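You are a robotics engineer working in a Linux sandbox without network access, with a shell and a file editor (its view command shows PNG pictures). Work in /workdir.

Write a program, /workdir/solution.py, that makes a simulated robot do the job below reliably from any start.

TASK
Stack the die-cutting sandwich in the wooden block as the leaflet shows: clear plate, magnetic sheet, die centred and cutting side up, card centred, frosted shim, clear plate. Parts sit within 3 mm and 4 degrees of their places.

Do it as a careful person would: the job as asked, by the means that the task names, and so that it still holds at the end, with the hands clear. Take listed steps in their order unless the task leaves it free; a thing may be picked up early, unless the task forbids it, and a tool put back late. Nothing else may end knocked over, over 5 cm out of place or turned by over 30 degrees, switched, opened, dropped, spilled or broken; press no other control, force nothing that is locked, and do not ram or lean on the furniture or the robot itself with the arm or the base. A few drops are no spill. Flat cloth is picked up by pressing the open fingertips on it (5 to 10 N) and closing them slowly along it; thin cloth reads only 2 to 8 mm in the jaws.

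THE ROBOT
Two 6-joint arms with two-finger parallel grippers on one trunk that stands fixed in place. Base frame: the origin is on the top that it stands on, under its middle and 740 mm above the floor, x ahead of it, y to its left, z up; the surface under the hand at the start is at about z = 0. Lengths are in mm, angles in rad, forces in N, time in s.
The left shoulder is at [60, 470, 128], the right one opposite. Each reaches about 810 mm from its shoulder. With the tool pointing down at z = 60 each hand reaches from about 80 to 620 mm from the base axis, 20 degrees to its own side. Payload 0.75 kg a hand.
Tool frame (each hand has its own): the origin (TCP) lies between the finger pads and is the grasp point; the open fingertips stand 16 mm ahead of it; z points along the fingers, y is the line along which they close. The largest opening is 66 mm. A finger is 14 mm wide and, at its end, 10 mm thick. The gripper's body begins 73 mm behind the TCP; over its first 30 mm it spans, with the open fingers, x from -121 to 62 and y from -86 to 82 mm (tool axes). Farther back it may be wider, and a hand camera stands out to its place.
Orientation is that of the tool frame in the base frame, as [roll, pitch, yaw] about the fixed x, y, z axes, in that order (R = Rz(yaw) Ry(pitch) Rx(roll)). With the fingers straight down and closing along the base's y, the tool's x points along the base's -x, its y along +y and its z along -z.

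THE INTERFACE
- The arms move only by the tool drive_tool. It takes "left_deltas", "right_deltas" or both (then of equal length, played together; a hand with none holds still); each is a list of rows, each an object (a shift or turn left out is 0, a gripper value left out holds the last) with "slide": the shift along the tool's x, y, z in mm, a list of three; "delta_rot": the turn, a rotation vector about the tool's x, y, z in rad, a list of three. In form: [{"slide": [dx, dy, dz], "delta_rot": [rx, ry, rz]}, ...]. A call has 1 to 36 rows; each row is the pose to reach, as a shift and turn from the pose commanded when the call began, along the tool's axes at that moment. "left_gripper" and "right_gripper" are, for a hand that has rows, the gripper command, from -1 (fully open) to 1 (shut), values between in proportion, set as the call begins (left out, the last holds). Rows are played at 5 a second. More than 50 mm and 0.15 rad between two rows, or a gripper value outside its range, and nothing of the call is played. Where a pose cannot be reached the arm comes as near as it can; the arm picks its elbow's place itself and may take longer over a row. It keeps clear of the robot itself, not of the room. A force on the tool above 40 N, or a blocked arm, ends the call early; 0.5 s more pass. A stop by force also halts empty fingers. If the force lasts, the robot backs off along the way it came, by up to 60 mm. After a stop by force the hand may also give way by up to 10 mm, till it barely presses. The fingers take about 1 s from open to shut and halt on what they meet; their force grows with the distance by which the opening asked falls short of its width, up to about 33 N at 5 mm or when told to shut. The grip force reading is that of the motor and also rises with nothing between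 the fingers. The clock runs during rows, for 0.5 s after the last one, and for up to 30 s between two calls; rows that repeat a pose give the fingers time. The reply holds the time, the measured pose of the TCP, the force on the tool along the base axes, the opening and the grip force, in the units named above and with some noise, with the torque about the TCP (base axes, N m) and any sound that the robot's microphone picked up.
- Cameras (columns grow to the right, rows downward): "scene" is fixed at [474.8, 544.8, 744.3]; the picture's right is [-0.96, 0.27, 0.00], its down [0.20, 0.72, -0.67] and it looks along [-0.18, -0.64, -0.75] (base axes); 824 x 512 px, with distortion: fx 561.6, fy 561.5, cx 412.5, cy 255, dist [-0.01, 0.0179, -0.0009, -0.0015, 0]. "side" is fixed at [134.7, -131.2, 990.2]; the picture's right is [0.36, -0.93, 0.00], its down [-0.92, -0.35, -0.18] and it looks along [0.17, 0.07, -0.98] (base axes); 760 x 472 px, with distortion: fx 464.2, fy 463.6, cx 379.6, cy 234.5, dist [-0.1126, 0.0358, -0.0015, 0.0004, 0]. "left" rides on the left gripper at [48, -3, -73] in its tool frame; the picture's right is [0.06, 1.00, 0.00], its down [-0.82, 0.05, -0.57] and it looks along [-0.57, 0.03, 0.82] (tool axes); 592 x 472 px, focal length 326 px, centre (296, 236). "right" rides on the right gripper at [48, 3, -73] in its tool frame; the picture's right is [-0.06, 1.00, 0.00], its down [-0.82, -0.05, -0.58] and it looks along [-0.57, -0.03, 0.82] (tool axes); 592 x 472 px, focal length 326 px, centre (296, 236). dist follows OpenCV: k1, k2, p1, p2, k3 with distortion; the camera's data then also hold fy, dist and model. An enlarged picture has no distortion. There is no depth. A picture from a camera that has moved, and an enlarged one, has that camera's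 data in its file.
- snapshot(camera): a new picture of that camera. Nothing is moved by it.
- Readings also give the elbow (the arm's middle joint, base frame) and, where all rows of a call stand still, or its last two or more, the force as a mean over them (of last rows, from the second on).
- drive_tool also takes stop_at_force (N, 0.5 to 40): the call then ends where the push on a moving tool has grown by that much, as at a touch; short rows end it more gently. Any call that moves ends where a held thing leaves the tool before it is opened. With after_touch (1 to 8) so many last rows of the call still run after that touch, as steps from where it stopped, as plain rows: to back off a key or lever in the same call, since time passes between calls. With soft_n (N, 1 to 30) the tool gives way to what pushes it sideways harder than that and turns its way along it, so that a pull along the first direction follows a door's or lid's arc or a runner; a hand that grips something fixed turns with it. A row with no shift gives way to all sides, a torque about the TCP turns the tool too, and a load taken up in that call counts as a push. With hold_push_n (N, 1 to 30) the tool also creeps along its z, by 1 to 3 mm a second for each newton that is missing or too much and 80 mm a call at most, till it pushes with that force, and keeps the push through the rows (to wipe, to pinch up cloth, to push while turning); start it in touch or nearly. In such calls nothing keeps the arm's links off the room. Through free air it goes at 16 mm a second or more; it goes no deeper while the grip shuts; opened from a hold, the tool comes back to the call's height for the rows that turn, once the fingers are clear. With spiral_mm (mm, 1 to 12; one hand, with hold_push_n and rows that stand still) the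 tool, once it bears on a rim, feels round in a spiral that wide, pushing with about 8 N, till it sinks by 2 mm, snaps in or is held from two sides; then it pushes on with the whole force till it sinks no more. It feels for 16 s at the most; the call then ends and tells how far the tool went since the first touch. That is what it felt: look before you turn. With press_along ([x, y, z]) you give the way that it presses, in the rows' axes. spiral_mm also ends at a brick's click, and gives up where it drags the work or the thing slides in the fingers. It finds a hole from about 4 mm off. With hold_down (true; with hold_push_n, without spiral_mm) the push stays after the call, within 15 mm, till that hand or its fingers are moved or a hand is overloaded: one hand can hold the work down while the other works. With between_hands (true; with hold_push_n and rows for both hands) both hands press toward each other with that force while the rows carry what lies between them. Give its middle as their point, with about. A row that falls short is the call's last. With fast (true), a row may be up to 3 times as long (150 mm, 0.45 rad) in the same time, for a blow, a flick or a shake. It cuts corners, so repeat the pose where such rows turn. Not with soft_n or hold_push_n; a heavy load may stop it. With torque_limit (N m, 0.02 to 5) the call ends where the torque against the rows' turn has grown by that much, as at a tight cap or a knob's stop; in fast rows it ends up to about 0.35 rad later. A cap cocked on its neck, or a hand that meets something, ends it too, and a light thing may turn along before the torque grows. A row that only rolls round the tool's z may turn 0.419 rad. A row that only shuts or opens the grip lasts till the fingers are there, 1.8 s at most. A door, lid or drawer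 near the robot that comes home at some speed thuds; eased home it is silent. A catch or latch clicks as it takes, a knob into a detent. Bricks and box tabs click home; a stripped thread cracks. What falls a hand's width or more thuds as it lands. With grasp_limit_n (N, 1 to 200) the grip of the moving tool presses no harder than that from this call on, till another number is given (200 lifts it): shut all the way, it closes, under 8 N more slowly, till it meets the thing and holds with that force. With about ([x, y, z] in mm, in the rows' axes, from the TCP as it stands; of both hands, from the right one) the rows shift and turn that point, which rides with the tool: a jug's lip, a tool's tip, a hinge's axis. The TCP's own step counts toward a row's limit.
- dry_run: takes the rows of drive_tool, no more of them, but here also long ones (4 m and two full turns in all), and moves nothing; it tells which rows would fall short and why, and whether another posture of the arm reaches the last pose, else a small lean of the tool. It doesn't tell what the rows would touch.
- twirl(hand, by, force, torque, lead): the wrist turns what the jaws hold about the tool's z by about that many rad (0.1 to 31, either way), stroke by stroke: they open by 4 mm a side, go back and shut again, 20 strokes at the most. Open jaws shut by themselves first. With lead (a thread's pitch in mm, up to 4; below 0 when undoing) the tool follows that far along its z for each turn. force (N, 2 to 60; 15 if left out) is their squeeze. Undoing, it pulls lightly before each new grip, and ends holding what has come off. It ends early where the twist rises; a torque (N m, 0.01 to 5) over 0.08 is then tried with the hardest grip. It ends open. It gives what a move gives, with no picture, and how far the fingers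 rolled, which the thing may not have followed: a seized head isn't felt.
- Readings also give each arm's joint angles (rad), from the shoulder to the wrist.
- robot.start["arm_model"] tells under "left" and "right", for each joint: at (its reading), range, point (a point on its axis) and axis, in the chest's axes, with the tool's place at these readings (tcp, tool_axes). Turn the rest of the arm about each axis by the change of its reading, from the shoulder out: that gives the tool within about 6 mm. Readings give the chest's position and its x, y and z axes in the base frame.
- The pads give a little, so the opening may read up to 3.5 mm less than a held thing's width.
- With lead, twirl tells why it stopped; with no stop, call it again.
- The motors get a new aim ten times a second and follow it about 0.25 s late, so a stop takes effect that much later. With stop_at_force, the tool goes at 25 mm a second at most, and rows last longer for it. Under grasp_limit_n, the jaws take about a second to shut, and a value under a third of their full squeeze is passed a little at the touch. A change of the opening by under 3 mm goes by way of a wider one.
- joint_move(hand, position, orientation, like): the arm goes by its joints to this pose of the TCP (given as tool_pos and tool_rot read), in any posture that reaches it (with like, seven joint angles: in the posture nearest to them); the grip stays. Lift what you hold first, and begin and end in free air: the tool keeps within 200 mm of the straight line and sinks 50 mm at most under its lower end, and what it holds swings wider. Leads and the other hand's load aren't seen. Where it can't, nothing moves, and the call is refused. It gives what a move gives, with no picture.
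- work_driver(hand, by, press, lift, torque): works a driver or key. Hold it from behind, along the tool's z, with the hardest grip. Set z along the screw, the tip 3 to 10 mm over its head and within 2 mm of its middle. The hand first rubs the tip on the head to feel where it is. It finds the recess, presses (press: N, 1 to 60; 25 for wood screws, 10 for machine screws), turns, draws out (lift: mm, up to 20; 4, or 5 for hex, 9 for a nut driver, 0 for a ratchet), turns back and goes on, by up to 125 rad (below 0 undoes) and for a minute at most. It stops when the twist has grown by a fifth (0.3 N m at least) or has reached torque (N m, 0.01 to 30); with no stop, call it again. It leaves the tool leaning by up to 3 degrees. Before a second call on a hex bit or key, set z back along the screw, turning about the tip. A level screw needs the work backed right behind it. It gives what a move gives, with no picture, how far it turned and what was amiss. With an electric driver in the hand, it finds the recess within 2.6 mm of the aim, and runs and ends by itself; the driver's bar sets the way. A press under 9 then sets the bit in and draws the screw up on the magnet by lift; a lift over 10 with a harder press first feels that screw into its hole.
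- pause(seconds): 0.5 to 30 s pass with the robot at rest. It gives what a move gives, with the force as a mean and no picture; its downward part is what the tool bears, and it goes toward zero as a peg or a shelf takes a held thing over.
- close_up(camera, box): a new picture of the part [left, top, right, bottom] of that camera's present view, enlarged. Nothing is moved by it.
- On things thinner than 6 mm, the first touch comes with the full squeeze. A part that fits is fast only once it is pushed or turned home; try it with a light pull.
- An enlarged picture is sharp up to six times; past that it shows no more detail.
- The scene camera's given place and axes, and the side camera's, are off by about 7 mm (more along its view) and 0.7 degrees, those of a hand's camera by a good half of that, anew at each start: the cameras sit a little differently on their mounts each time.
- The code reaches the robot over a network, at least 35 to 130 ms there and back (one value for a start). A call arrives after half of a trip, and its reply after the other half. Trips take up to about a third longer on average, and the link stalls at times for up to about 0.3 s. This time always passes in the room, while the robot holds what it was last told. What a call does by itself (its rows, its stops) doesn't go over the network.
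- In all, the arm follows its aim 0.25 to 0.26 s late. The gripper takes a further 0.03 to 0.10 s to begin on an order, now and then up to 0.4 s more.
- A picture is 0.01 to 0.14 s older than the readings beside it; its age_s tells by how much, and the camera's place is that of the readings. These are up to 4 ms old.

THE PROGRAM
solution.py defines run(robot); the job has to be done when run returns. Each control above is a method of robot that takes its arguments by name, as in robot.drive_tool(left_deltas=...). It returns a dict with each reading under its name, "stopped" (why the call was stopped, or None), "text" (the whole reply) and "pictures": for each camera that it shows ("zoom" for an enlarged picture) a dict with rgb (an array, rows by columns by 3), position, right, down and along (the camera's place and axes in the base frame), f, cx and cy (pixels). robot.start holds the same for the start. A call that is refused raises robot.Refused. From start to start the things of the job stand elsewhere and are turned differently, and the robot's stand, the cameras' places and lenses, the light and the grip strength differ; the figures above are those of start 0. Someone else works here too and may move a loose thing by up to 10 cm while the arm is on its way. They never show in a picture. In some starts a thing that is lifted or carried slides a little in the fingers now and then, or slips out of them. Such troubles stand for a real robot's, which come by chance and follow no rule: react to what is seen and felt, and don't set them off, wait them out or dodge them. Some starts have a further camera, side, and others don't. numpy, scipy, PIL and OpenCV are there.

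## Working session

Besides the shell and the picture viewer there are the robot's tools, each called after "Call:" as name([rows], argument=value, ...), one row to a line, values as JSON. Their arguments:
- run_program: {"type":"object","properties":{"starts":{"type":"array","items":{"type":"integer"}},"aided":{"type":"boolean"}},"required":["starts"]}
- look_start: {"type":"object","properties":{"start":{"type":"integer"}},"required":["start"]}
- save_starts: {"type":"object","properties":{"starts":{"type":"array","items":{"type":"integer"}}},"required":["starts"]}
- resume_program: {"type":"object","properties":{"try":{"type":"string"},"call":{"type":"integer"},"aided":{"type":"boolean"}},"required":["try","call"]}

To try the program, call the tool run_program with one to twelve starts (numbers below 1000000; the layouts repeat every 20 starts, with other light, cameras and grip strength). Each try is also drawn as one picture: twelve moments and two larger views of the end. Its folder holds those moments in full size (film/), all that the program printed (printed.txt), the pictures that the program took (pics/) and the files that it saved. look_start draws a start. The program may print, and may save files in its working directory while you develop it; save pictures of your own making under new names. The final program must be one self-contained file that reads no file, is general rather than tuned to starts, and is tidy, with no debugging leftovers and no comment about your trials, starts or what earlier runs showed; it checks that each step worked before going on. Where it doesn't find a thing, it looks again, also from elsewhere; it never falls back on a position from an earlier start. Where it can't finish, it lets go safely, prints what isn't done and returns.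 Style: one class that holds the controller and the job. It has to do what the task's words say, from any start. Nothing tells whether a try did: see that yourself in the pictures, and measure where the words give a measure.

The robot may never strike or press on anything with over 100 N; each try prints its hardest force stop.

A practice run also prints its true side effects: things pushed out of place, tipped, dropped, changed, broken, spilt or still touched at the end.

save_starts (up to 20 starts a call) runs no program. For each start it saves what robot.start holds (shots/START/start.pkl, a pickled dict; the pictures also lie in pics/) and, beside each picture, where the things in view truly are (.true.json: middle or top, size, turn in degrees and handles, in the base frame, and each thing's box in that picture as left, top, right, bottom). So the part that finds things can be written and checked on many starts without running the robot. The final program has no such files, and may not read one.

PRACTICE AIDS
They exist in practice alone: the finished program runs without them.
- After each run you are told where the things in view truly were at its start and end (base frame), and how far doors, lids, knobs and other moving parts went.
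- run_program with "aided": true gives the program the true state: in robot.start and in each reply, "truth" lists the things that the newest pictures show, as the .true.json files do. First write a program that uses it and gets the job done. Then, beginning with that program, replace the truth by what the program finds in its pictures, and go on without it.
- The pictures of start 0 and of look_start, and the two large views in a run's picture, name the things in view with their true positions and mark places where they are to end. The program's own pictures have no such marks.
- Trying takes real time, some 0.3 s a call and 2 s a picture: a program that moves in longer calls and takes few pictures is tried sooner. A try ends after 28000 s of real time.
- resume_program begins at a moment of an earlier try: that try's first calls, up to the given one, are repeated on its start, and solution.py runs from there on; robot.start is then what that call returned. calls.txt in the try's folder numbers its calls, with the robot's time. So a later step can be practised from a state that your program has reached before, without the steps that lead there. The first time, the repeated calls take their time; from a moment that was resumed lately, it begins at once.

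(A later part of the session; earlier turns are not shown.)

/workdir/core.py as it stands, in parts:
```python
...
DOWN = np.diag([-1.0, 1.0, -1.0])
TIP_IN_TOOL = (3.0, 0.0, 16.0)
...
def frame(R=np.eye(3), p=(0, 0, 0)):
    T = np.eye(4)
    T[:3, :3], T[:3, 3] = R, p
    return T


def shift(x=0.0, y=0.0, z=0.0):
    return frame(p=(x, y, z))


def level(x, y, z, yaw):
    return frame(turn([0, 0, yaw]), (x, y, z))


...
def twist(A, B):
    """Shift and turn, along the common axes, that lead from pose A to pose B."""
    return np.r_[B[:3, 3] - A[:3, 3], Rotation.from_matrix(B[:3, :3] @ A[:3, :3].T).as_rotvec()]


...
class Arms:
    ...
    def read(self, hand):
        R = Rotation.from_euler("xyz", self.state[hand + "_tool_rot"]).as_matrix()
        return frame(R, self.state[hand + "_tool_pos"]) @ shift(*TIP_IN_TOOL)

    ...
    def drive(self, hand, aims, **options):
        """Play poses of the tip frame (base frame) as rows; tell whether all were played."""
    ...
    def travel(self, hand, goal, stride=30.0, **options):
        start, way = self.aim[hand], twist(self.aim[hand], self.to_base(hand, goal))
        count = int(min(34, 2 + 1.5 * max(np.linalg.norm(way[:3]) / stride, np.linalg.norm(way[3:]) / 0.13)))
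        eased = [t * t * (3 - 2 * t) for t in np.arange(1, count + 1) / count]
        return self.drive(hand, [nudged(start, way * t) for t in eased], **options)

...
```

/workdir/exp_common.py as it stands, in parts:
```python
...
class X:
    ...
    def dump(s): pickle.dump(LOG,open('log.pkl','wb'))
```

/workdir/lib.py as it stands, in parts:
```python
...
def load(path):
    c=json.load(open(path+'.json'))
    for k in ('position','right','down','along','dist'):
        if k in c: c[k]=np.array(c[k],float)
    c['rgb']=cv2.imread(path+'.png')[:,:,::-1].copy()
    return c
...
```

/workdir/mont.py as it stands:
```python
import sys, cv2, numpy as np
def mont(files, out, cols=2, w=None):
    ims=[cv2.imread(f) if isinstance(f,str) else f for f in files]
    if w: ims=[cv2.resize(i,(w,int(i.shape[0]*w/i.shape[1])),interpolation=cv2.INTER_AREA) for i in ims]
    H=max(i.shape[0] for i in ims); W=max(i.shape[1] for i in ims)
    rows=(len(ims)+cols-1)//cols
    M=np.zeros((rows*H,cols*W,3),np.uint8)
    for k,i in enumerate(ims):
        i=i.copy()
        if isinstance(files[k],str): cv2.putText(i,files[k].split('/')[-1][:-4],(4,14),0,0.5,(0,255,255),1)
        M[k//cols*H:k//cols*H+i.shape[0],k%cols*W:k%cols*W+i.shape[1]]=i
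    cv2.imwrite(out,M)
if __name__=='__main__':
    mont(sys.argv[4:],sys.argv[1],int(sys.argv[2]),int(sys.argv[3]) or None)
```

```bash
cd /workdir && cat > an13.py <<'E'
import pickle, numpy as np, cv2
from mont import mont
L=pickle.load(open('runs/006_start10/log.pkl','rb'))
def im(p):
    i=p['rgb'][:,:,::-1].copy(); cv2.putText(i,p['tag'],(4,14),0,0.5,(0,255,255),1); return i
mont([im(L[j]) for j in (18,38,48,58)],f'tmp/j1.png',2,824)
E
python an13.py
```

```text
(no output)
```

View /workdir/tmp/j1.png

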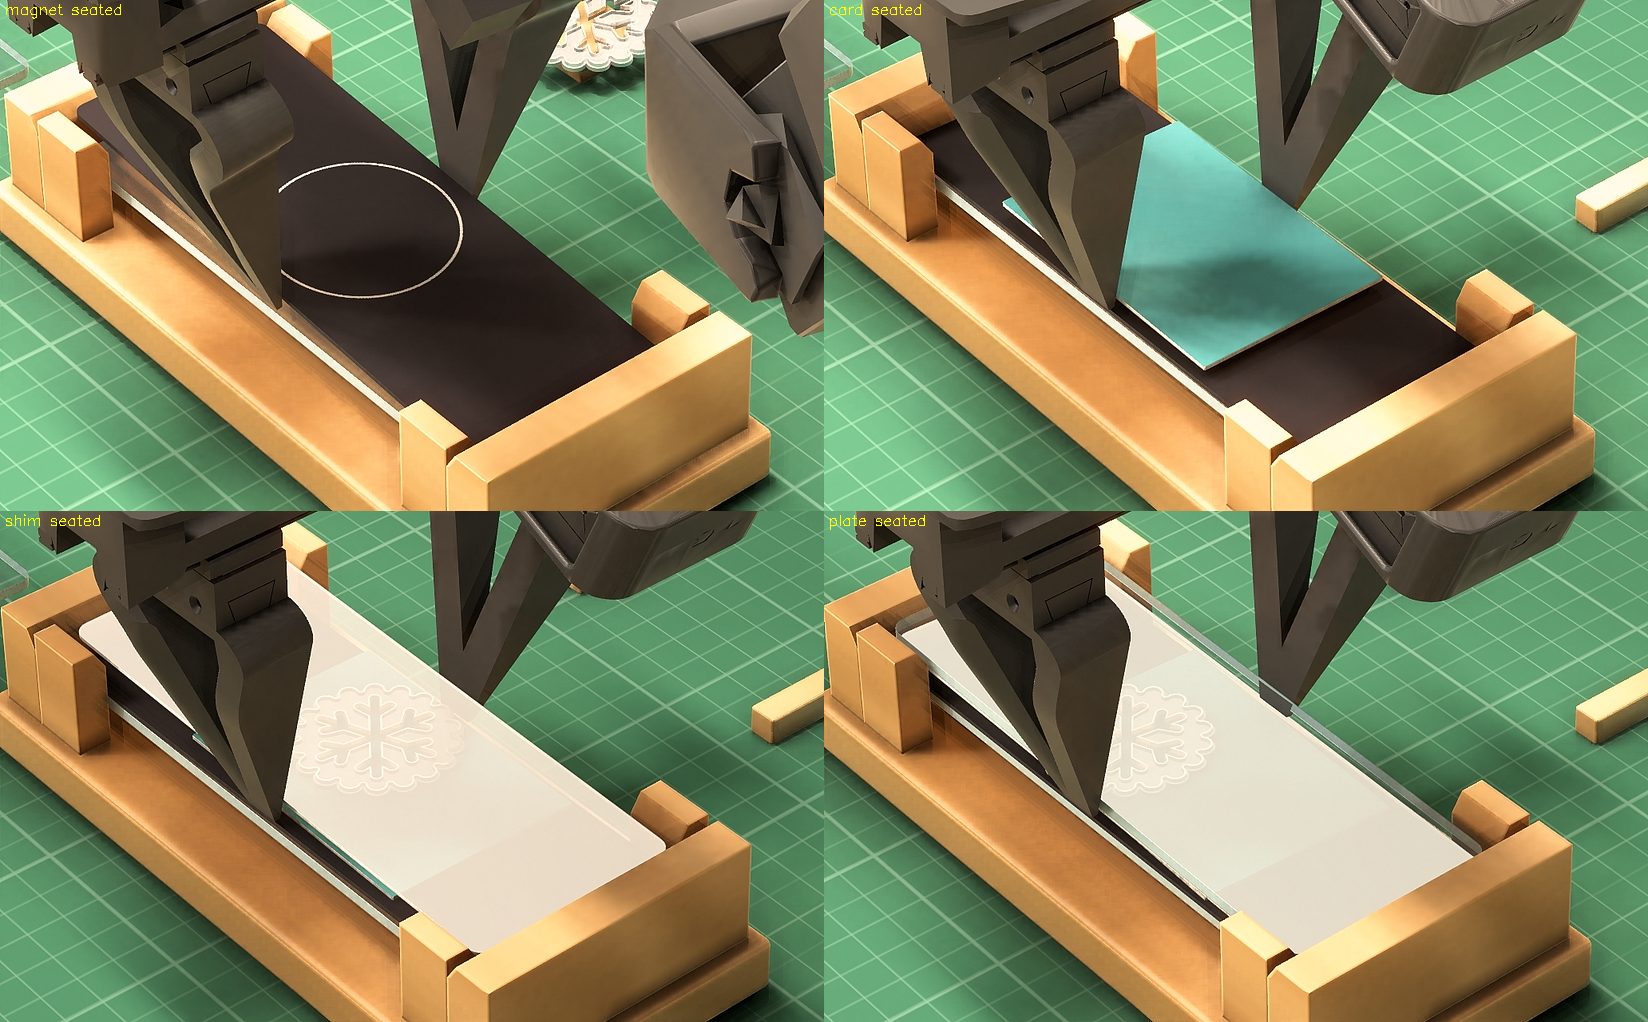

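```bash
cd /workdir && cat > an14.py <<'E'
import pickle, numpy as np
np.set_printoptions(precision=1,suppress=True,linewidth=200)
L=pickle.load(open('runs/007_start10/log.pkl','rb'))
for P,tag,j,c,q,t,f in L:
    if P[0]==300 and j in (1,0,4) or P[0]==225 and j in (1,): print(P[0],tag,j,'%4d'%c,' '.join('%6.1f'%v for v in q),t,f)
E
python an14.py; head -30 runs/007_start10/calls.txt | cut -c1-250
```

```text
225 step 1    0   -4.5   13.7    8.8    1.5    2.9    7.9 12.1 [-3.2, -10.8, -1.1]
225 step 1    5   -4.4   15.3    9.6    1.0   -4.9    8.0 12.9 [1.2, 4.1, 2.7]
225 step 1   10   -4.2   29.4   -2.1    1.6   11.8    8.4 13.7 [-2.7, -12.9, -2.7]
225 step 1   15   -3.6   24.8   28.1    0.2  -13.1    6.8 14.6 [2.1, 6.2, 1.0]
225 step 1   20   -3.5   32.9   11.1    0.1    3.0    7.0 15.4 [-3.2, -12.8, -2.4]
225 step 1   25   -3.4   35.5   13.7    0.0   -5.4    7.1 16.2 [0.8, 5.2, 1.8]
225 step 1   30   -3.3   33.0   25.2    0.0  -14.3    7.2 17.0 [0.9, 0.8, 1.0]
225 step 1   35   -3.3   42.3   20.7    2.8   -3.8    8.7 17.9 [-3.1, -8.5, -1.0]
225 step 1   40   -3.6   47.0   13.3    3.2   -3.0    6.4 18.8 [-1.0, -5.5, 0.3]
225 pause 1   40   -3.4   45.4   18.2    3.2   -6.2    6.6 21.4 [-0.6, -3.8, 1.0]
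225 step 1   35   -3.0   50.5   10.7    2.5   -2.0    5.0 22.2 [-0.1, -0.5, 1.1]
225 step 1   30   -2.8   44.6   19.8    2.6   -1.9    5.2 23.0 [-3.2, -8.9, -1.8]
225 step 1   25   -2.7   50.8    2.6    1.5   12.9    5.3 23.9 [-2.6, -8.7, -2.0]
225 step 1   20   -2.7   47.9   18.1    2.4   -6.7    3.3 24.7 [3.8, 11.6, 0.1]
225 step 1   15   -3.2   47.8   10.1    3.2    5.9    3.0 25.5 [-0.6, -3.7, -2.4]
225 step 1   10   -3.0   42.6   18.5    0.3   -8.6    2.6 26.3 [4.7, 13.5, 1.8]
225 step 1    5   -2.4   42.6   18.5   -0.8   -4.9    3.1 27.1 [2.4, 7.5, -0.9]
225 step 1    0   -2.6   41.3    8.6    1.9    4.1    1.2 28.0 [2.3, 7.4, -0.2]
225 step 1   -5   -2.7   38.1    1.2    1.1   10.2    1.0 28.8 [-0.4, -3.2, -2.5]
225 step 1  -10   -2.4   35.2    1.9   -0.6    4.5    1.0 29.6 [1.7, 7.7, -2.2]
225 step 1  -15   -2.8   25.8    4.8    1.9   -0.8    0.7 30.4 [3.8, 14.2, 1.0]
225 step 1  -20   -2.6   23.9    7.5    1.3    0.4    0.9 31.2 [3.3, 8.7, 0.4]
225 step 1  -25   -2.4   19.2    0.3   -0.7    5.4    0.9 32.1 [-0.7, -2.6, -3.3]
225 step 1  -30   -2.9   23.2  -25.7   -0.4   26.4    0.4 32.9 [-1.2, -4.5, -2.8]
225 step 1  -35   -3.0   18.8  -17.2   -1.9   16.6    0.1 33.7 [1.3, 2.0, -2.0]
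225 step 1  -40   -2.1    4.6   -3.6   -0.6    3.1    1.1 34.5 [4.5, 13.7, 1.1]
225 pause 1  -40   -2.3    1.6    0.7    0.4    2.0    0.9 37.1 [4.3, 13.5, -0.1]
225 step 1  -35   -2.8   -2.1   12.1    2.0   -4.2    0.5 38.0 [3.8, 12.7, 1.4]
225 step 1  -30   -2.4   -2.0   16.5    0.7  -11.2    0.8 38.8 [4.0, 11.9, 0.7]
225 step 1  -25   -1.8   -2.8   13.2   -0.1    2.1    1.4 39.6 [0.1, -4.2, -2.1]
225 step 1  -20   -2.1    0.6   21.8    0.2  -10.8    1.1 40.4 [3.1, 9.4, 1.9]
225 step 1  -15   -2.4    0.2   18.4    1.3   -3.5    1.0 41.2 [-2.7, -10.3, -1.6]
225 step 1  -10   -2.0    0.1   20.5    0.5   -9.9    1.3 42.1 [1.8, 5.1, 1.8]
225 step 1   -5   -1.9   -2.2   26.4    0.5  -13.6    1.3 42.9 [-2.2, -6.8, -0.3]
225 step 1    0   -1.0   14.4    9.8    2.9    2.8    2.6 43.8 [-3.4, -7.1, -0.6]
300 step 1    0    4.5   25.3    4.1    2.1    0.8    7.1 140.8 [3.6, 5.9, -0.3]
300 step 1    5    4.6   25.5    5.6    2.1   -0.9    7.2 141.7 [2.8, 4.1, -0.6]
300 step 1   10    5.2   24.6    5.8    1.1    2.7    8.2 142.5 [-0.4, 1.1, -0.8]
300 step 1   15    4.4   23.7    8.1    1.7   -4.4    7.1 143.3 [1.7, 1.3, 0.5]
300 step 1   20    4.2   24.2    8.2    2.2   -2.2    7.8 144.1 [-1.9, -2.0, 1.2]
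300 step 1   25    5.0   27.7    6.8    1.1   -1.3    8.1 144.9 [-0.9, -0.2, 1.8]
300 step 1   30    4.5   31.0    6.8    1.5   -1.8    7.4 145.8 [-0.9, -0.2, 1.8]
300 step 1   35    4.8   41.3    7.4    1.4    2.2    7.1 146.6 [-1.9, -1.9, 0.9]
300 step 1   40    5.1   42.4    7.6    0.4   -1.1    8.7 147.4 [-1.3, -1.8, 1.6]
300 pause 1   40    4.0   43.3    8.2    1.4   -0.6    7.3 150.0 [-0.8, -1.1, 0.3]
300 step 1   35    3.7   42.8    8.9    1.4   -0.8    7.0 150.9 [-1.4, -0.8, 0.3]
300 step 1   30    3.2   42.6    9.5    2.7   -2.8    6.0 151.7 [0.9, 0.5, 0.9]
300 step 1   25    2.8   42.9    8.8    3.1    0.5    5.5 152.5 [-1.0, -1.8, -0.9]
300 step 1   20    3.0   42.7    9.0    2.7   -2.4    5.8 153.3 [2.2, 2.7, -0.5]
300 step 1   15    2.8   42.8    8.6    3.1    0.8    5.5 154.2 [1.2, 2.1, -2.1]
300 step 1   10    2.9   37.5    7.8    1.6    2.1    6.0 155.0 [2.8, 2.4, -1.7]
300 step 1    5    3.9   35.5    7.4    1.6    4.4    7.0 155.8 [0.3, 1.3, -3.6]
300 step 1    0    2.9   29.3    6.9    2.2    5.4    5.7 156.6 [1.3, 1.6, -2.7]
300 step 1   -5    3.0   24.0    6.0    1.4    5.9    6.0 157.4 [1.6, 2.5, -2.1]
300 step 1  -10    2.3   18.3    6.8    2.1    5.0    5.0 158.2 [1.4, 2.7, -1.1]
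300 step 1  -15    2.8   13.3    7.4    1.2    3.8    5.7 159.1 [1.8, 2.9, -1.7]
300 step 1  -20    2.7    9.6    7.0    2.3    5.0    5.1 159.9 [1.6, 2.1, -1.6]
300 step 1  -25    3.0    4.4    8.0    1.5    3.5    5.7 160.7 [1.3, 1.5, -1.1]
300 step 1  -30    3.2   -2.0    6.7    1.3    4.9    5.9 161.6 [1.8, 1.8, -1.0]
300 step 1  -35    3.0   -3.3    6.7    1.3    6.1    5.8 162.4 [0.3, 1.1, -2.2]
300 step 1  -40    2.3   -6.2    5.9    0.9    7.1    5.2 163.2 [-0.4, -1.0, -2.5]
300 pause 1  -40    2.1  -11.5    6.4    1.5    6.0    4.7 165.8 [0.3, 2.3, -2.1]
300 step 1  -35    1.1  -11.7    5.5    2.6    0.4    3.3 166.6 [2.1, 1.4, -1.3]
300 step 1  -30    1.1  -11.7    5.5    2.6    0.4    3.3 167.4 [0.6, 2.0, 0.0]
300 step 1  -25    1.6  -12.0    5.6    1.4    2.3    4.3 168.3 [-0.9, -1.0, -0.2]
300 step 1  -20    1.6  -12.0    5.6    1.4    2.3    4.3 169.1 [-1.5, -2.0, 0.0]
300 step 1  -15    2.2   -8.2    6.1    1.9    5.9    4.7 169.9 [-3.1, -2.7, -0.5]
300 step 1  -10    2.5   -4.1    5.2    0.2    1.4    5.6 170.7 [-0.7, -0.6, 1.4]
300 step 1   -5    2.2    0.2    4.1    1.3    0.2    4.9 171.6 [-0.6, -0.1, 1.1]
300 step 1    0    2.2    0.6    7.9    1.3   -3.9    4.9 172.4 [0.4, 0.3, 2.1]
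300 step 0    0    1.5   13.1    9.0    0.0   -4.5    1.8 199.1 [1.7, 2.7, -0.4]
300 step 0    3    1.6   12.8    9.8    0.0   -5.0    1.8 199.9 [0.5, 1.8, -0.2]
300 step 0    6    1.8   12.5    9.9    0.7   -0.7    1.8 200.7 [0.6, -0.2, -0.2]
300 step 0    9    3.8   12.4   10.5    0.6   -1.1    1.9 201.6 [0.4, 0.0, -0.2]
300 step 0   12    6.1   13.0    9.7   -0.0   -0.1    2.5 202.4 [0.4, -1.5, -1.1]
300 step 0   15   12.1   13.4    9.4   -0.3   -1.6    3.5 203.2 [2.1, 2.0, 0.5]
300 pause 0   15   12.5   13.0    9.9   -0.2   -1.8    3.9 205.8 [1.8, 1.2, 0.0]
300 step 0   12   12.6   13.2   10.1   -0.3   -2.1    2.0 206.6 [1.3, 2.0, 0.1]
300 step 0    9   12.6   13.2   10.1   -0.3   -2.1    2.0 207.5 [0.9, 2.8, -0.6]
300 step 0    6   12.5   12.4   10.9   -0.4    2.8    2.0 208.3 [-3.4, -3.2, -0.6]
300 step 0    3    9.8   12.7   10.1   -0.3    3.3    3.3 209.1 [-1.8, -1.2, -0.5]
300 step 0    0    7.8   13.0    9.6   -0.3    3.5    3.2 209.9 [-1.8, -0.4, -1.2]
300 step 0   -3    3.6   13.7    8.7   -0.2    3.7    4.1 210.8 [-1.4, -1.0, 0.5]
300 step 0   -6    1.8   13.7    8.4   -0.2    4.1    2.3 211.6 [-0.3, 0.3, 1.4]
300 step 0   -9   -3.9   13.8    8.2   -0.2    4.2    1.6 212.4 [0.1, 0.6, -0.2]
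300 step 0  -12   -5.4   13.9    7.7   -0.1    4.6    2.1 213.2 [-0.8, 0.4, -0.6]
300 step 0  -15   -6.8   13.5    9.0   -0.5    0.9    2.8 214.0 [-0.5, 0.6, 0.6]
300 pause 0  -15   -7.6   12.8   10.3   -0.9   -2.5    3.1 216.7 [0.2, 1.0, 0.0]
300 step 0  -12   -8.0   12.9    9.4   -0.9   -1.7    2.7 217.5 [0.3, 0.7, -0.7]
300 step 0   -9   -8.6   13.2    8.3   -0.1    4.6    1.8 218.4 [-0.7, -1.1, -0.6]
300 step 0   -6   -8.5   13.9    7.3   -0.1    4.9    1.9 219.2 [-0.1, -0.9, 0.0]
300 step 0   -3   -8.3   12.6    9.1   -0.5    1.6    2.2 220.1 [0.0, -0.4, 0.4]
300 step 0    0   -5.2   12.6    9.5   -1.5   -0.7    4.6 220.9 [0.4, -1.2, 0.9]
300 step 4    0   -1.3   12.8    6.6   -1.9    0.5    1.7 244.2 [0.6, 0.4, -0.4]
300 step 4    3   -1.1   12.6    6.9   -1.9    0.5    1.9 245.0 [1.0, 1.3, 0.4]
300 step 4    6   -1.1   12.7    7.1   -1.9    0.1    1.9 245.8 [0.6, 1.3, -0.3]
300 step 4    9   -0.0   13.3    6.1   -3.5   10.7    2.7 246.7 [-1.2, -0.7, 0.1]
300 step 4   12   -0.8   14.0    5.1   -1.8   12.2    1.3 247.5 [1.4, 1.0, 0.6]
300 pause 4   12   -0.6   13.6    6.3   -1.8   11.3    1.5 250.1 [-0.1, 1.1, -0.5]
300 step 4    9   -0.6   13.6    6.3   -1.8   11.3    1.5 250.9 [-0.5, -1.1, -0.2]
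300 step 4    6    0.3   13.6    6.4   -3.4   10.1    3.0 251.7 [1.0, 0.1, -0.6]
300 step 4    3   -0.2   12.7    7.3   -2.1    8.6    3.0 252.6 [0.1, -0.4, -0.7]
300 step 4    0   -0.0   13.0    6.9   -2.1    8.7    3.2 253.4 [-1.8, -3.4, -0.7]
300 step 4   -3   -0.5   13.2    7.0   -1.7   -3.9    1.4 254.2 [1.7, 1.8, 1.1]
300 step 4   -6   -0.5   13.3    7.2   -1.7   -4.2    1.4 255.0 [1.3, 0.2, 0.5]
300 step 4   -9    0.2   13.4    6.8   -3.0   -2.3    2.6 255.8 [-2.2, -2.7, -1.5]
300 step 4  -12    0.1   13.8    6.2   -3.0   -2.1    2.5 256.7 [-1.6, -1.7, -0.6]
300 pause 4  -12   -0.2   13.5    5.9   -1.7   -3.0    1.7 259.3 [-0.6, -1.6, -1.0]
300 step 4   -9   -0.4   14.3    4.7   -1.2   -4.8    2.3 260.1 [-0.2, 0.3, 0.2]
300 step 4   -6   -0.2   13.5    6.1   -1.7   -8.3    1.6 260.9 [1.6, 2.8, 0.9]
300 step 4   -3   -0.2   13.5    6.1   -1.7   -8.3    1.6 261.7 [1.9, 2.4, -0.3]
300 step 4    0   -0.2   13.2    6.9   -1.6   -8.7    1.7 262.6 [2.0, 2.5, -0.5]
1 2.0 s joint_move
2 3.6 s joint_move
3 3.7 s dry_run
4 3.8 s dry_run
5 9.6 s drive_tool
6 11.2 s pause
7 12.1 s drive_tool
8 12.9 s drive_tool
9 13.7 s drive_tool
10 14.6 s drive_tool
11 15.4 s drive_tool
12 16.2 s drive_tool
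13 17.0 s drive_tool
14 17.9 s drive_tool
15 18.8 s drive_tool
16 21.4 s pause
17 22.2 s drive_tool
18 23.0 s drive_tool
19 23.9 s drive_tool
20 24.7 s drive_tool
21 25.5 s drive_tool
22 26.3 s drive_tool
23 27.1 s drive_tool
24 28.0 s drive_tool
25 28.8 s drive_tool
26 29.6 s drive_tool
27 30.4 s drive_tool
28 31.2 s drive_tool
29 32.1 s drive_tool
30 32.9 s drive_tool
```

```bash
cd /workdir && cat > exp4.py <<'E'

import pickle
np.set_printoptions(precision=1,suppress=True,linewidth=200)
LOG=[]
class X(Arms):
    def note(self,*a): pass
def run(robot):
    x=X(robot); st=robot.start; x.base=np.eye(4)
    for h,s in (('left',1),('right',-1)):
        p=[250,400*s,220]
        x.state=robot.joint_move(hand=h,position=p,orientation=[np.pi,0,np.pi],like=st[h+'_joint angles'])
        x.aim[h]=frame(DOWN,p)@shift(*TIP_IN_TOOL)
    h='right'
    for P in ((225,70,90),(300,-160,90)):
        G=level(*P,np.pi/2)@frame(DOWN)
        x.travel(h,G)
        def rec(tag):
            t=twist(G,x.read(h)); LOG.append((P,tag,t,x.state[h+'_joint angles'],x.state['time_s'],x.state[h+'_force'],x.state[h+'_ft_torque']))
        rec('arrive')
        for k in range(8): x.state=robot.pause(seconds=0.5); rec('pause')
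        for k in range(5): x.state=robot.snapshot(camera='right'); rec('snap')
        for k in range(14): x.drive(h,[G]); rec('zero1')
        for k in range(8): x.drive(h,[G]*6); rec('zero6')
        for k in range(10):
            x.drive(h,[shift(z=0.02*(k%2))@G]); rec('tiny')
        for k in range(8):
            x.drive(h,[shift(z=z)@G for z in (10,20,20,20,16,12,8,4,2,0,0)]); rec('updown')
        for k in range(8):
            x.drive(h,[shift(z=z)@G for z in (10,20,20,20,*np.linspace(19,0,20),0)]); rec('updownslow')
    pickle.dump(LOG,open('log.pkl','wb'))
E
cat core.py exp4.py > solution.py
```

```text
(no output)
```

Call:
run_program(starts=[10], aided=true)

```text
start 10: the program crashed; ended at 18 s after 12 calls; force stops 0; side effects: none; picture: runs/008_start10/film.png
truly, at the start (base frame, mm): lay-up block middle [225.0, 70.0, 31.0], turned -90.0 degrees; narrow cutting plate middle [195.0, 280.0, 19.0], turned -90.0 degrees; narrow magnetic sheet middle [325.0, -140.0, 18.0], turned -90.0 degrees; snowflake die middle [345.0, 130.0, 18.0], turned -90.0 degrees; card panel middle [345.0, 25.0, 18.0], turned -90.0 degrees; narrow frosted shim middle [325.0, 280.0, 18.0], turned -90.0 degrees; narrow cutting plate middle [195.0, -140.0, 19.0], turned -90.0 degrees; green project board middle [270.0, 70.0, 9.0], turned -90.0 degrees; sandwich leaflet middle [544.0, 53.0, 133.0], turned -89.0 degrees
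truly, at the end (base frame, mm): lay-up block middle [225.0, 70.0, 31.0], turned -90.0 degrees; narrow cutting plate middle [195.0, 280.0, 19.0], turned -90.0 degrees; narrow magnetic sheet middle [325.0, -140.0, 18.0], turned -90.0 degrees; snowflake die middle [345.0, 130.0, 18.0], turned -90.0 degrees; card panel middle [345.0, 25.0, 18.0], turned -90.0 degrees; narrow frosted shim middle [325.0, 280.0, 18.0], turned -90.0 degrees; narrow cutting plate middle [195.0, -140.0, 19.0], turned -90.0 degrees; green project board middle [270.0, 70.0, 9.0], turned -90.0 degrees; sandwich leaflet middle [544.0, 53.0, 133.0], turned -89.0 degrees
Traceback (most recent call last):
  File "solution.py", line 339, in run
    for k in range(5): x.state=robot.snapshot(camera='right'); rec('snap')
                                                               ~~~^^^^^^^^
  File "solution.py", line 336, in rec
    t=twist(G,x.read(h)); LOG.append((P,tag,t,x.state[h+'_joint angles'],x.state['time_s'],x.state[h+'_force'],x.state[h+'_ft_torque']))
              ~~~~~~^^^
  File "solution.py", line 232, in read
    R = Rotation.from_euler("xyz", self.state[hand + "_tool_rot"]).as_matrix()
                                   ~~~~~~~~~~^^^^^^^^^^^^^^^^^^^^
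KeyError: 'right_tool_rot'
```

```bash
cd /workdir && sed -i "/rec('snap')/d" exp4.py && cat core.py exp4.py > solution.py
```

```text
(no output)
```

Call:
run_program(starts=[10], aided=true)

```text
start 10: the program ran to its end; ended at 235 s after 116 calls; force stops 0; side effects: none; picture: runs/009_start10/film.png
truly, at the start (base frame, mm): lay-up block middle [225.0, 70.0, 31.0], turned -90.0 degrees; narrow cutting plate middle [195.0, 280.0, 19.0], turned -90.0 degrees; narrow magnetic sheet middle [325.0, -140.0, 18.0], turned -90.0 degrees; snowflake die middle [345.0, 130.0, 18.0], turned -90.0 degrees; card panel middle [345.0, 25.0, 18.0], turned -90.0 degrees; narrow frosted shim middle [325.0, 280.0, 18.0], turned -90.0 degrees; narrow cutting plate middle [195.0, -140.0, 19.0], turned -90.0 degrees; green project board middle [270.0, 70.0, 9.0], turned -90.0 degrees; sandwich leaflet middle [544.0, 53.0, 133.0], turned -89.0 degrees
truly, at the end (base frame, mm): lay-up block middle [225.0, 70.0, 31.0], turned -90.0 degrees; narrow cutting plate middle [195.0, 280.0, 19.0], turned -90.0 degrees; narrow magnetic sheet middle [325.0, -140.0, 18.0], turned -90.0 degrees; snowflake die middle [345.0, 130.0, 18.0], turned -90.0 degrees; card panel middle [345.0, 25.0, 18.0], turned -90.0 degrees; narrow frosted shim middle [325.0, 280.0, 18.0], turned -90.0 degrees; narrow cutting plate middle [195.0, -140.0, 19.0], turned -90.0 degrees; green project board middle [270.0, 70.0, 9.0], turned -90.0 degrees; sandwich leaflet middle [544.0, 53.0, 133.0], turned -89.0 degrees
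```

```bash
cd /workdir && cat > an15.py <<'E'
import pickle, numpy as np,sys
np.set_printoptions(precision=1,suppress=True,linewidth=200)
L=pickle.load(open(sys.argv[1]+'/log.pkl','rb'))
for P,tag,t,q,tm,f,tq in L:
    print(P[0],'%-10s'%tag,' '.join('%6.1f'%v for v in np.r_[t[:3],t[3:]*1000]),' |',' '.join('%5d'%round(v*1000) for v in np.array(q)[[0,1,3,4,5,6]]),tm,f)
E
python an15.py runs/009_start10
```

```text
225 arrive        1.2   -3.9  -10.4  -24.0    8.7   -9.3  |  1271   894   593     0  1682  -291 9.4 [-3.6, -12.1, -2.2]
225 pause         1.1   -3.7  -10.3  -24.0    8.7   -7.3  |  1272   894   592     0  1682  -291 10.5 [-3.2, -12.0, -1.8]
225 pause         1.0   -3.5  -10.3  -24.0    8.7   -7.3  |  1272   894   592     0  1682  -293 11.6 [-2.9, -11.2, -2.0]
225 pause         1.0   -3.4  -10.3  -24.0    8.7   -7.3  |  1272   894   592     0  1682  -293 12.7 [-2.9, -9.3, -1.6]
225 pause         1.0   -3.4  -10.3  -24.0    6.7   -7.3  |  1272   894   590     0  1682  -293 13.8 [-3.0, -8.5, -0.8]
225 pause         0.9   -3.5  -10.3  -24.0    6.7   -7.3  |  1272   895   590     0  1682  -293 14.9 [-3.6, -10.1, -1.2]
225 pause         0.9   -3.4  -10.4  -24.0    6.7   -7.3  |  1272   895   590     0  1682  -293 16.1 [-2.9, -8.9, -0.9]
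225 pause         0.8   -3.3  -10.4  -25.0    6.7   -5.3  |  1272   895   588     0  1682  -293 17.2 [-2.6, -8.2, -0.8]
225 pause         0.8   -3.2  -10.4  -25.0    6.7   -5.3  |  1272   895   588     0  1684  -293 18.3 [-2.5, -7.7, -0.6]
225 zero1         0.7   -3.2  -10.4  -25.0    6.7   -5.3  |  1272   895   588     0  1684  -293 19.1 [-1.8, -7.7, -2.0]
225 zero1         0.7   -3.1  -10.5  -25.0    6.7   -5.3  |  1272   895   588     0  1684  -293 19.9 [-1.5, -6.6, -0.9]
225 zero1         0.7   -3.1  -10.5  -25.0    6.7   -5.3  |  1272   895   588     0  1684  -293 20.7 [-3.0, -7.2, -1.2]
225 zero1         0.6   -3.1  -10.5  -25.0    6.7   -5.3  |  1272   895   588     0  1684  -293 21.6 [-1.1, -6.0, -0.8]
225 zero1         0.6   -3.0  -10.6  -25.0    6.7   -5.3  |  1272   897   586     0  1684  -293 22.4 [-2.1, -7.0, -1.3]
225 zero1         0.5   -3.0  -10.6  -25.0    6.7   -5.3  |  1274   897   586     0  1684  -293 23.2 [-2.0, -6.4, -0.7]
225 zero1         0.5   -3.0  -10.6  -25.0    6.7   -5.3  |  1274   897   586     0  1684  -293 24.0 [-1.9, -5.2, -0.5]
225 zero1         0.7   -2.7  -10.8  -25.0    6.7   -5.3  |  1274   897   586     0  1684  -293 24.9 [-1.0, -5.1, -0.5]
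225 zero1         0.6   -2.7  -10.8  -25.0    6.7   -5.3  |  1274   897   586     0  1684  -293 25.7 [-1.4, -6.3, 0.6]
225 zero1         0.6   -2.7  -10.9  -25.0    6.6   -3.3  |  1274   897   586     0  1684  -293 26.5 [-1.3, -5.4, -0.4]
225 zero1         0.6   -2.6  -10.9  -25.0    6.6   -3.3  |  1274   897   586     0  1684  -293 27.3 [-1.9, -4.8, -0.5]
225 zero1         0.5   -2.6  -11.0  -25.0    6.6   -3.3  |  1274   897   586     0  1684  -293 28.1 [-1.5, -6.0, 0.2]
225 zero1         0.5   -2.6  -11.0  -25.0    6.6   -3.3  |  1274   897   586     0  1684  -293 29.0 [-2.0, -4.8, 0.1]
225 zero1         0.5   -2.6  -11.0  -25.0    6.6   -3.3  |  1274   897   586     0  1684  -293 29.8 [-0.8, -4.4, -0.3]
225 zero6         0.4   -2.5  -11.1  -25.0    6.6   -3.3  |  1274   899   585     0  1684  -293 31.6 [-1.7, -4.8, 0.0]
225 zero6         0.3   -2.5  -11.3  -25.0    6.6   -3.3  |  1274   899   585     0  1684  -293 33.5 [-1.1, -4.0, 0.5]
225 zero6         0.3   -2.2  -11.3  -25.0    6.6   -3.3  |  1274   899   585     0  1684  -295 35.3 [-0.3, -4.0, -0.5]
225 zero6         0.2   -2.2  -11.4  -25.0    6.6   -3.3  |  1274   899   585     0  1684  -295 37.1 [-0.6, -3.8, -0.2]
225 zero6         0.2   -2.2  -11.5  -24.0    7.6   -1.3  |  1274   899   585     0  1684  -295 38.9 [-0.9, -3.6, -0.4]
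225 zero6         0.1   -2.1  -11.6  -24.0    7.6   -1.3  |  1274   899   585     0  1684  -295 40.7 [-0.6, -2.4, -0.5]
225 zero6        -0.0   -2.1  -11.7  -24.0    7.6   -1.3  |  1274   899   585     0  1684  -295 42.6 [-0.8, -2.8, -0.7]
225 zero6        -0.0   -2.1  -11.8  -24.0    7.6   -1.3  |  1276   901   585     0  1684  -295 44.4 [-0.2, -2.6, 0.5]
225 tiny         -0.0   -2.1  -11.8  -24.0    7.6   -1.3  |  1276   901   585     0  1684  -295 45.2 [-0.5, -2.0, -0.3]
225 tiny         -0.0   -2.1  -11.8  -24.0    7.6   -1.3  |  1276   901   585     0  1684  -295 46.0 [-0.3, -2.7, 0.3]
225 tiny         -0.1   -2.5  -11.7  -24.0    7.6   -1.3  |  1276   901   585     0  1684  -295 46.9 [-0.6, -2.9, 0.6]
225 tiny         -0.1   -2.5  -11.7  -26.0    6.6   -2.3  |  1276   901   585     0  1684  -295 47.7 [-0.2, -2.9, -0.6]
225 tiny         -0.1   -2.5  -11.8  -26.0    6.6   -2.3  |  1276   901   585     0  1684  -295 48.5 [-0.6, -1.6, 0.3]
225 tiny         -0.1   -2.5  -11.8  -26.0    6.6   -2.3  |  1276   901   585     0  1684  -295 49.3 [-0.7, -2.1, -0.5]
225 tiny         -0.1   -2.5  -11.9  -26.0    6.6   -2.3  |  1276   901   585     0  1684  -295 50.1 [0.1, -2.2, 0.4]
225 tiny         -0.2   -2.4  -11.9  -26.0    6.6   -2.3  |  1276   901   585     0  1684  -295 51.0 [-0.8, -1.9, 0.2]
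225 tiny         -0.2   -2.4  -11.9  -26.0    6.6   -2.3  |  1276   901   585     0  1684  -295 51.8 [-0.1, -1.9, -0.4]
225 tiny         -0.2   -2.4  -12.0  -26.0    6.6   -2.3  |  1276   901   585     0  1684  -295 52.6 [-1.2, -1.2, 0.5]
225 updown       -0.7   -3.6  -23.4  -43.0   12.6   -0.5  |  1276   918   590    -2  1681  -295 55.4 [0.7, 4.2, -1.2]
225 updown       -0.3   -2.5  -20.5  -39.0   10.6   -0.4  |  1276   918   581    -2  1684  -295 58.3 [4.0, 12.0, 0.2]
225 updown       -0.5   -2.5  -23.1  -42.0   12.6   -0.5  |  1276   925   574    -2  1686  -295 61.1 [4.5, 14.3, 1.0]
225 updown       -0.5   -3.0  -23.2  -44.0   12.6   -0.5  |  1276   922   579    -2  1686  -295 63.9 [0.8, 2.0, -1.0]
225 updown        0.2   -0.8  -15.6  -31.0    8.6   -0.3  |  1276   923   553    -2  1700  -295 66.7 [2.3, 8.9, 1.5]
225 updown       -0.7   -3.1  -23.9  -43.0   12.6   -0.5  |  1276   922   583     0  1684  -295 69.6 [4.0, 14.0, 1.6]
225 updown       -0.4   -1.7  -18.6  -35.0   10.6   -0.4  |  1276   922   567     0  1691  -295 72.4 [3.2, 11.2, 1.3]
225 updown       -0.7   -2.7  -23.1  -44.0   11.6   -0.5  |  1276   923   578     0  1686  -295 75.2 [4.4, 14.7, 0.5]
225 updownslow   -1.1   -3.5  -23.2  -44.0   14.6   -0.5  |  1276   920   586     0  1682  -295 80.8 [1.6, 5.0, -1.0]
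225 updownslow   -0.9   -3.3  -23.8  -44.0   14.6   -0.5  |  1276   920   586     0  1682  -295 86.5 [4.6, 14.6, 0.4]
225 updownslow   -0.9   -3.0  -23.3  -44.0   14.6   -0.5  |  1276   922   579     0  1686  -295 92.1 [4.7, 14.1, 1.1]
225 updownslow   -0.7   -2.9  -22.6  -44.0   14.6   -0.5  |  1276   922   581     0  1686  -295 97.7 [4.4, 14.3, 0.7]
225 updownslow   -0.6   -2.6  -23.0  -42.0   14.6   -0.5  |  1276   923   578     0  1686  -295 103.4 [3.9, 14.7, 1.2]
225 updownslow   -0.6   -2.6  -22.2  -42.0   14.6   -0.5  |  1276   923   574     0  1689  -295 109.0 [2.7, 11.0, 0.2]
225 updownslow   -0.8   -3.3  -22.8  -44.0   13.6   -0.5  |  1276   920   585     0  1684  -295 114.6 [5.4, 13.0, 0.7]
225 updownslow   -0.7   -2.5  -21.3  -38.0   12.6   -0.4  |  1276   918   581     0  1684  -295 120.2 [3.7, 12.7, 0.7]
300 arrive       -2.5    0.2  -10.2  -24.0   20.6   -2.5  |   922   215  1742     0  1216  -648 123.7 [3.2, 5.8, -1.5]
300 pause        -2.5    0.1  -10.2  -24.0   20.6   -2.5  |   922   215  1744     0  1216  -648 124.8 [3.3, 6.3, -0.6]
300 pause        -2.5   -0.1  -10.2  -24.0   20.6   -2.5  |   922   215  1744     0  1216  -648 125.9 [3.0, 5.3, 0.1]
300 pause        -2.5   -0.2  -10.2  -24.0   20.6   -2.5  |   922   213  1744     0  1216  -648 127.0 [2.7, 5.3, -0.1]
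300 pause        -2.5   -0.3  -10.1  -24.0   19.6   -2.4  |   922   213  1745     0  1216  -648 128.1 [2.8, 4.5, -0.1]
300 pause        -2.6   -0.5  -10.0  -24.0   19.6   -2.4  |   922   213  1745     0  1216  -649 129.2 [3.1, 4.7, -0.2]
300 pause        -2.6   -0.6   -9.9  -24.0   19.6   -2.4  |   922   213  1745     0  1216  -649 130.3 [2.5, 4.2, -0.7]
300 pause        -2.6   -0.7   -9.9  -24.0   19.6   -2.4  |   920   213  1745     0  1216  -649 131.4 [2.3, 4.1, -1.4]
300 pause        -2.6   -0.8   -9.8  -24.0   19.6   -2.4  |   920   211  1745     0  1216  -649 132.6 [1.9, 5.0, -1.2]
300 zero1        -2.6   -0.9   -9.8  -24.0   19.6   -2.4  |   920   211  1745     0  1216  -649 133.4 [1.4, 3.6, -0.4]
300 zero1        -2.6   -0.9   -9.8  -24.0   19.6   -2.4  |   920   211  1747     0  1216  -649 134.2 [2.3, 4.3, -0.5]
300 zero1        -2.6   -1.0   -9.7  -24.0   19.6   -2.4  |   920   211  1747     0  1216  -649 135.0 [2.9, 4.5, 0.6]
300 zero1        -2.6   -1.0   -9.7  -24.0   19.6   -2.4  |   920   211  1747     0  1216  -649 135.8 [0.9, 2.4, -0.7]
300 zero1        -2.6   -1.0   -9.5  -24.0   19.6   -2.4  |   920   211  1747     0  1216  -649 136.7 [2.4, 3.7, -1.2]
300 zero1        -2.6   -1.0   -9.5  -24.0   19.6   -2.4  |   920   211  1747     0  1216  -649 137.5 [1.5, 3.5, -0.7]
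300 zero1        -2.6   -1.1   -9.4  -24.0   19.6   -2.4  |   920   209  1747     0  1216  -649 138.3 [1.3, 2.3, -0.8]
300 zero1        -2.6   -1.1   -9.4  -24.0   19.6   -2.4  |   920   209  1747     0  1216  -649 139.1 [1.8, 2.7, -0.5]
300 zero1        -2.5   -1.2   -9.3  -24.0   19.6   -2.4  |   920   209  1747     0  1215  -649 139.9 [1.7, 2.4, -0.4]
300 zero1        -2.5   -1.2   -9.3  -24.0   19.6   -2.4  |   920   209  1747     0  1215  -649 140.8 [1.1, 3.1, -0.6]
300 zero1        -2.5   -1.2   -9.3  -24.0   19.6   -2.4  |   920   209  1747     0  1215  -649 141.6 [1.5, 3.8, -0.2]
300 zero1        -2.5   -1.3   -9.2  -24.0   19.6   -2.4  |   920   209  1747     0  1215  -649 142.4 [2.2, 2.5, -0.6]
300 zero1        -2.5   -1.3   -9.2  -23.0   19.6   -2.4  |   920   209  1747     0  1215  -649 143.2 [0.7, 2.6, -0.3]
300 zero1        -2.5   -1.3   -9.1  -23.0   19.6   -2.4  |   920   209  1747     0  1215  -649 144.1 [1.2, 1.8, -0.3]
300 zero6        -2.5   -1.4   -9.0  -23.0   19.6   -2.4  |   920   208  1749     0  1215  -649 145.9 [1.3, 2.4, -0.2]
300 zero6        -2.4   -1.5   -9.0  -23.0   19.6   -2.4  |   920   208  1749     0  1215  -649 147.7 [1.5, 2.6, 0.2]
300 zero6        -2.4   -1.5   -8.9  -23.0   17.6   -3.4  |   918   208  1749     0  1215  -649 149.5 [0.7, 1.2, -0.6]
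300 zero6        -2.4   -1.6   -8.8  -23.0   17.6   -3.4  |   918   208  1749     0  1215  -649 151.3 [1.5, 2.1, -0.4]
300 zero6        -2.3   -1.6   -8.7  -23.0   17.6   -3.4  |   918   208  1749     0  1215  -651 153.2 [1.3, 0.9, -1.8]
300 zero6        -2.3   -1.6   -8.6  -23.0   17.6   -3.4  |   918   206  1749     0  1215  -651 155.0 [0.5, 1.4, 0.1]
300 zero6        -2.3   -1.7   -8.5  -23.0   17.6   -3.4  |   918   206  1749     0  1215  -651 156.8 [1.2, 2.4, -0.4]
300 zero6        -2.2   -1.7   -8.6  -23.0   17.6   -3.4  |   918   206  1749     0  1215  -651 158.6 [0.7, 1.6, -0.7]
300 tiny         -2.2   -1.6   -8.6  -21.0   17.6   -3.4  |   918   206  1749     0  1215  -651 159.5 [0.6, 2.0, -1.5]
300 tiny         -2.2   -1.6   -8.6  -21.0   17.6   -3.4  |   918   206  1749     0  1215  -651 160.3 [1.5, 2.1, -0.8]
300 tiny         -2.2   -1.7   -8.5  -21.0   17.6   -2.4  |   918   206  1749     0  1215  -651 161.1 [-0.1, 0.7, 0.1]
300 tiny         -2.2   -1.7   -8.5  -21.0   17.6   -2.4  |   918   206  1749     0  1215  -651 161.9 [0.8, 1.6, -1.5]
300 tiny         -2.2   -1.7   -8.4  -21.0   17.6   -2.4  |   918   206  1749     0  1215  -651 162.8 [0.2, 1.5, -0.2]
300 tiny         -2.2   -1.7   -8.4  -21.0   17.6   -2.4  |   918   206  1749     0  1215  -651 163.6 [0.1, 1.5, -1.1]
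300 tiny         -2.2   -1.7   -8.4  -21.0   17.6   -2.4  |   918   206  1749     0  1215  -651 164.4 [1.3, 1.4, -1.2]
300 tiny         -2.1   -1.7   -8.3  -21.0   17.6   -2.4  |   918   206  1749     0  1215  -651 165.2 [0.5, 0.9, -0.4]
300 tiny         -2.1   -1.7   -8.3  -21.0   17.6   -2.4  |   918   206  1749     0  1215  -651 166.1 [1.1, 0.9, 0.2]
300 tiny         -2.1   -1.7   -8.3  -21.0   17.6   -2.4  |   918   206  1749     0  1215  -651 166.9 [0.2, 1.5, 0.5]
300 updown       -1.0   -0.5   -2.5   -9.0    6.6   -3.2  |   918   192  1745     0  1215  -651 169.7 [1.0, 0.3, 1.2]
300 updown       -1.2   -0.7   -2.2   -9.0    6.6   -2.2  |   918   192  1745     0  1216  -651 172.5 [2.7, 1.5, 2.3]
300 updown       -1.4   -1.0   -2.9   -9.0    6.6   -2.2  |   918   192  1749     0  1215  -651 175.3 [0.8, 1.0, 2.0]
300 updown       -0.8   -0.1   -2.8   -9.0    6.6   -2.2  |   918   194  1745     0  1215  -651 178.2 [-0.2, 0.8, 1.5]
300 updown       -1.7   -1.2   -3.2   -9.0    6.6   -2.2  |   918   190  1751     0  1211  -651 181.0 [0.3, 1.7, 3.2]
300 updown       -1.1   -0.9   -2.4   -9.0    6.6   -2.2  |   918   192  1747     0  1215  -651 183.8 [0.2, -0.4, 1.9]
300 updown       -1.3   -1.1   -2.8   -9.0    6.6   -2.2  |   918   192  1749     0  1215  -651 186.7 [0.9, 1.9, 0.8]
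300 updown       -1.3   -1.1   -2.5   -9.0    6.6   -2.2  |   918   190  1749     0  1213  -651 189.5 [1.6, 1.0, 3.8]
300 updownslow   -1.1   -0.8   -2.7   -9.0    6.6   -2.2  |   918   192  1747     0  1213  -651 195.1 [-0.5, 0.5, 1.9]
300 updownslow   -0.9   -0.7   -2.2   -9.0    6.6   -2.2  |   918   192  1745     0  1216  -653 200.7 [0.1, 1.2, 2.0]
300 updownslow   -1.4   -1.5   -3.2  -10.0    8.6   -2.2  |   918   192  1749     0  1215  -653 206.3 [-0.1, 0.8, 2.7]
300 updownslow   -0.9   -0.6   -2.8   -9.0    6.6   -2.2  |   918   194  1745     0  1215  -653 212.0 [-0.2, -0.2, 1.8]
300 updownslow   -1.2   -1.1   -3.3   -9.0    6.6   -2.2  |   918   192  1749     0  1213  -653 217.6 [0.7, 0.3, 3.1]
300 updownslow   -1.2   -1.1   -3.0   -9.0    6.6   -2.2  |   918   192  1747     0  1215  -653 223.2 [1.1, 0.6, 2.5]
300 updownslow   -0.9   -1.0   -3.5  -10.0    8.6   -2.2  |   918   194  1747     0  1215  -653 228.9 [-0.6, -0.2, 2.1]
300 updownslow   -1.4   -1.7   -3.6  -10.0    8.6   -2.2  |   918   192  1751     0  1213  -653 234.5 [1.9, 1.3, 1.8]
```

```bash
cd /workdir && cat > exp4.py <<'E'

import pickle
np.set_printoptions(precision=1,suppress=True,linewidth=200)
LOG=[]
class X(Arms):
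    def note(self,*a): pass
def run(robot):
    x=X(robot); st=robot.start; x.base=np.eye(4)
    for h,s in (('left',1),('right',-1)):
        p=[250,400*s,220]
        x.state=robot.joint_move(hand=h,position=p,orientation=[np.pi,0,np.pi],like=st[h+'_joint angles'])
        x.aim[h]=frame(DOWN,p)@shift(*TIP_IN_TOOL)
    h='right'
    for P in ((225,70,90),):
        G=level(*P,np.pi/2)@frame(DOWN)
        x.travel(h,G)
        def rec(tag):
            t=twist(G,x.read(h)); LOG.append((P,tag,t,x.state[h+'_joint angles'],x.state['time_s'],x.state[h+'_force'],x.state[h+'_ft_torque']))
        rec('arrive')
        x.state=robot.pause(seconds=30); rec('pause')
        for a in (0.1,0.3,0.6,1.2,2.5):
            for k in range(10):
                x.drive(h,[shift(x=a*(k%2))@G]); rec('x%.1f'%a)
        for k in range(10):
            x.drive(h,[shift(x=a)@G for a in (0.6,1.2,1.8,2.4,2.0,1.6,1.2,0.8,0.4,0.2,0.1,0.05,0)]); rec('ramp')
        for k in range(10):
            x.drive(h,[G@level(0,0,0,0.004*(k%2))]); rec('roll')
        for k in range(16):
            x.drive(h,[shift(y=0.1*(k+1))@G]); rec('y')
    pickle.dump(LOG,open('log.pkl','wb'))
E
cat core.py exp4.py > solution.py
```

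```text
(no output)
```

Call:
run_program(starts=[10], aided=true)

```text
start 10: the program ran to its end; ended at 135 s after 90 calls; force stops 0; side effects: none; picture: runs/010_start10/film.png
truly, at the start (base frame, mm): lay-up block middle [225.0, 70.0, 31.0], turned -90.0 degrees; narrow cutting plate middle [195.0, 280.0, 19.0], turned -90.0 degrees; narrow magnetic sheet middle [325.0, -140.0, 18.0], turned -90.0 degrees; snowflake die middle [345.0, 130.0, 18.0], turned -90.0 degrees; card panel middle [345.0, 25.0, 18.0], turned -90.0 degrees; narrow frosted shim middle [325.0, 280.0, 18.0], turned -90.0 degrees; narrow cutting plate middle [195.0, -140.0, 19.0], turned -90.0 degrees; green project board middle [270.0, 70.0, 9.0], turned -90.0 degrees; sandwich leaflet middle [544.0, 53.0, 133.0], turned -89.0 degrees
truly, at the end (base frame, mm): lay-up block middle [225.0, 70.0, 31.0], turned -90.0 degrees; narrow cutting plate middle [195.0, 280.0, 19.0], turned -90.0 degrees; narrow magnetic sheet middle [325.0, -140.0, 18.0], turned -90.0 degrees; snowflake die middle [345.0, 130.0, 18.0], turned -90.0 degrees; card panel middle [345.0, 25.0, 18.0], turned -90.0 degrees; narrow frosted shim middle [325.0, 280.0, 18.0], turned -90.0 degrees; narrow cutting plate middle [195.0, -140.0, 19.0], turned -90.0 degrees; green project board middle [270.0, 70.0, 9.0], turned -90.0 degrees; sandwich leaflet middle [544.0, 53.0, 133.0], turned -89.0 degrees; black project board middle [335.0, 400.0, -225.0], turned -90.0 degrees
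```

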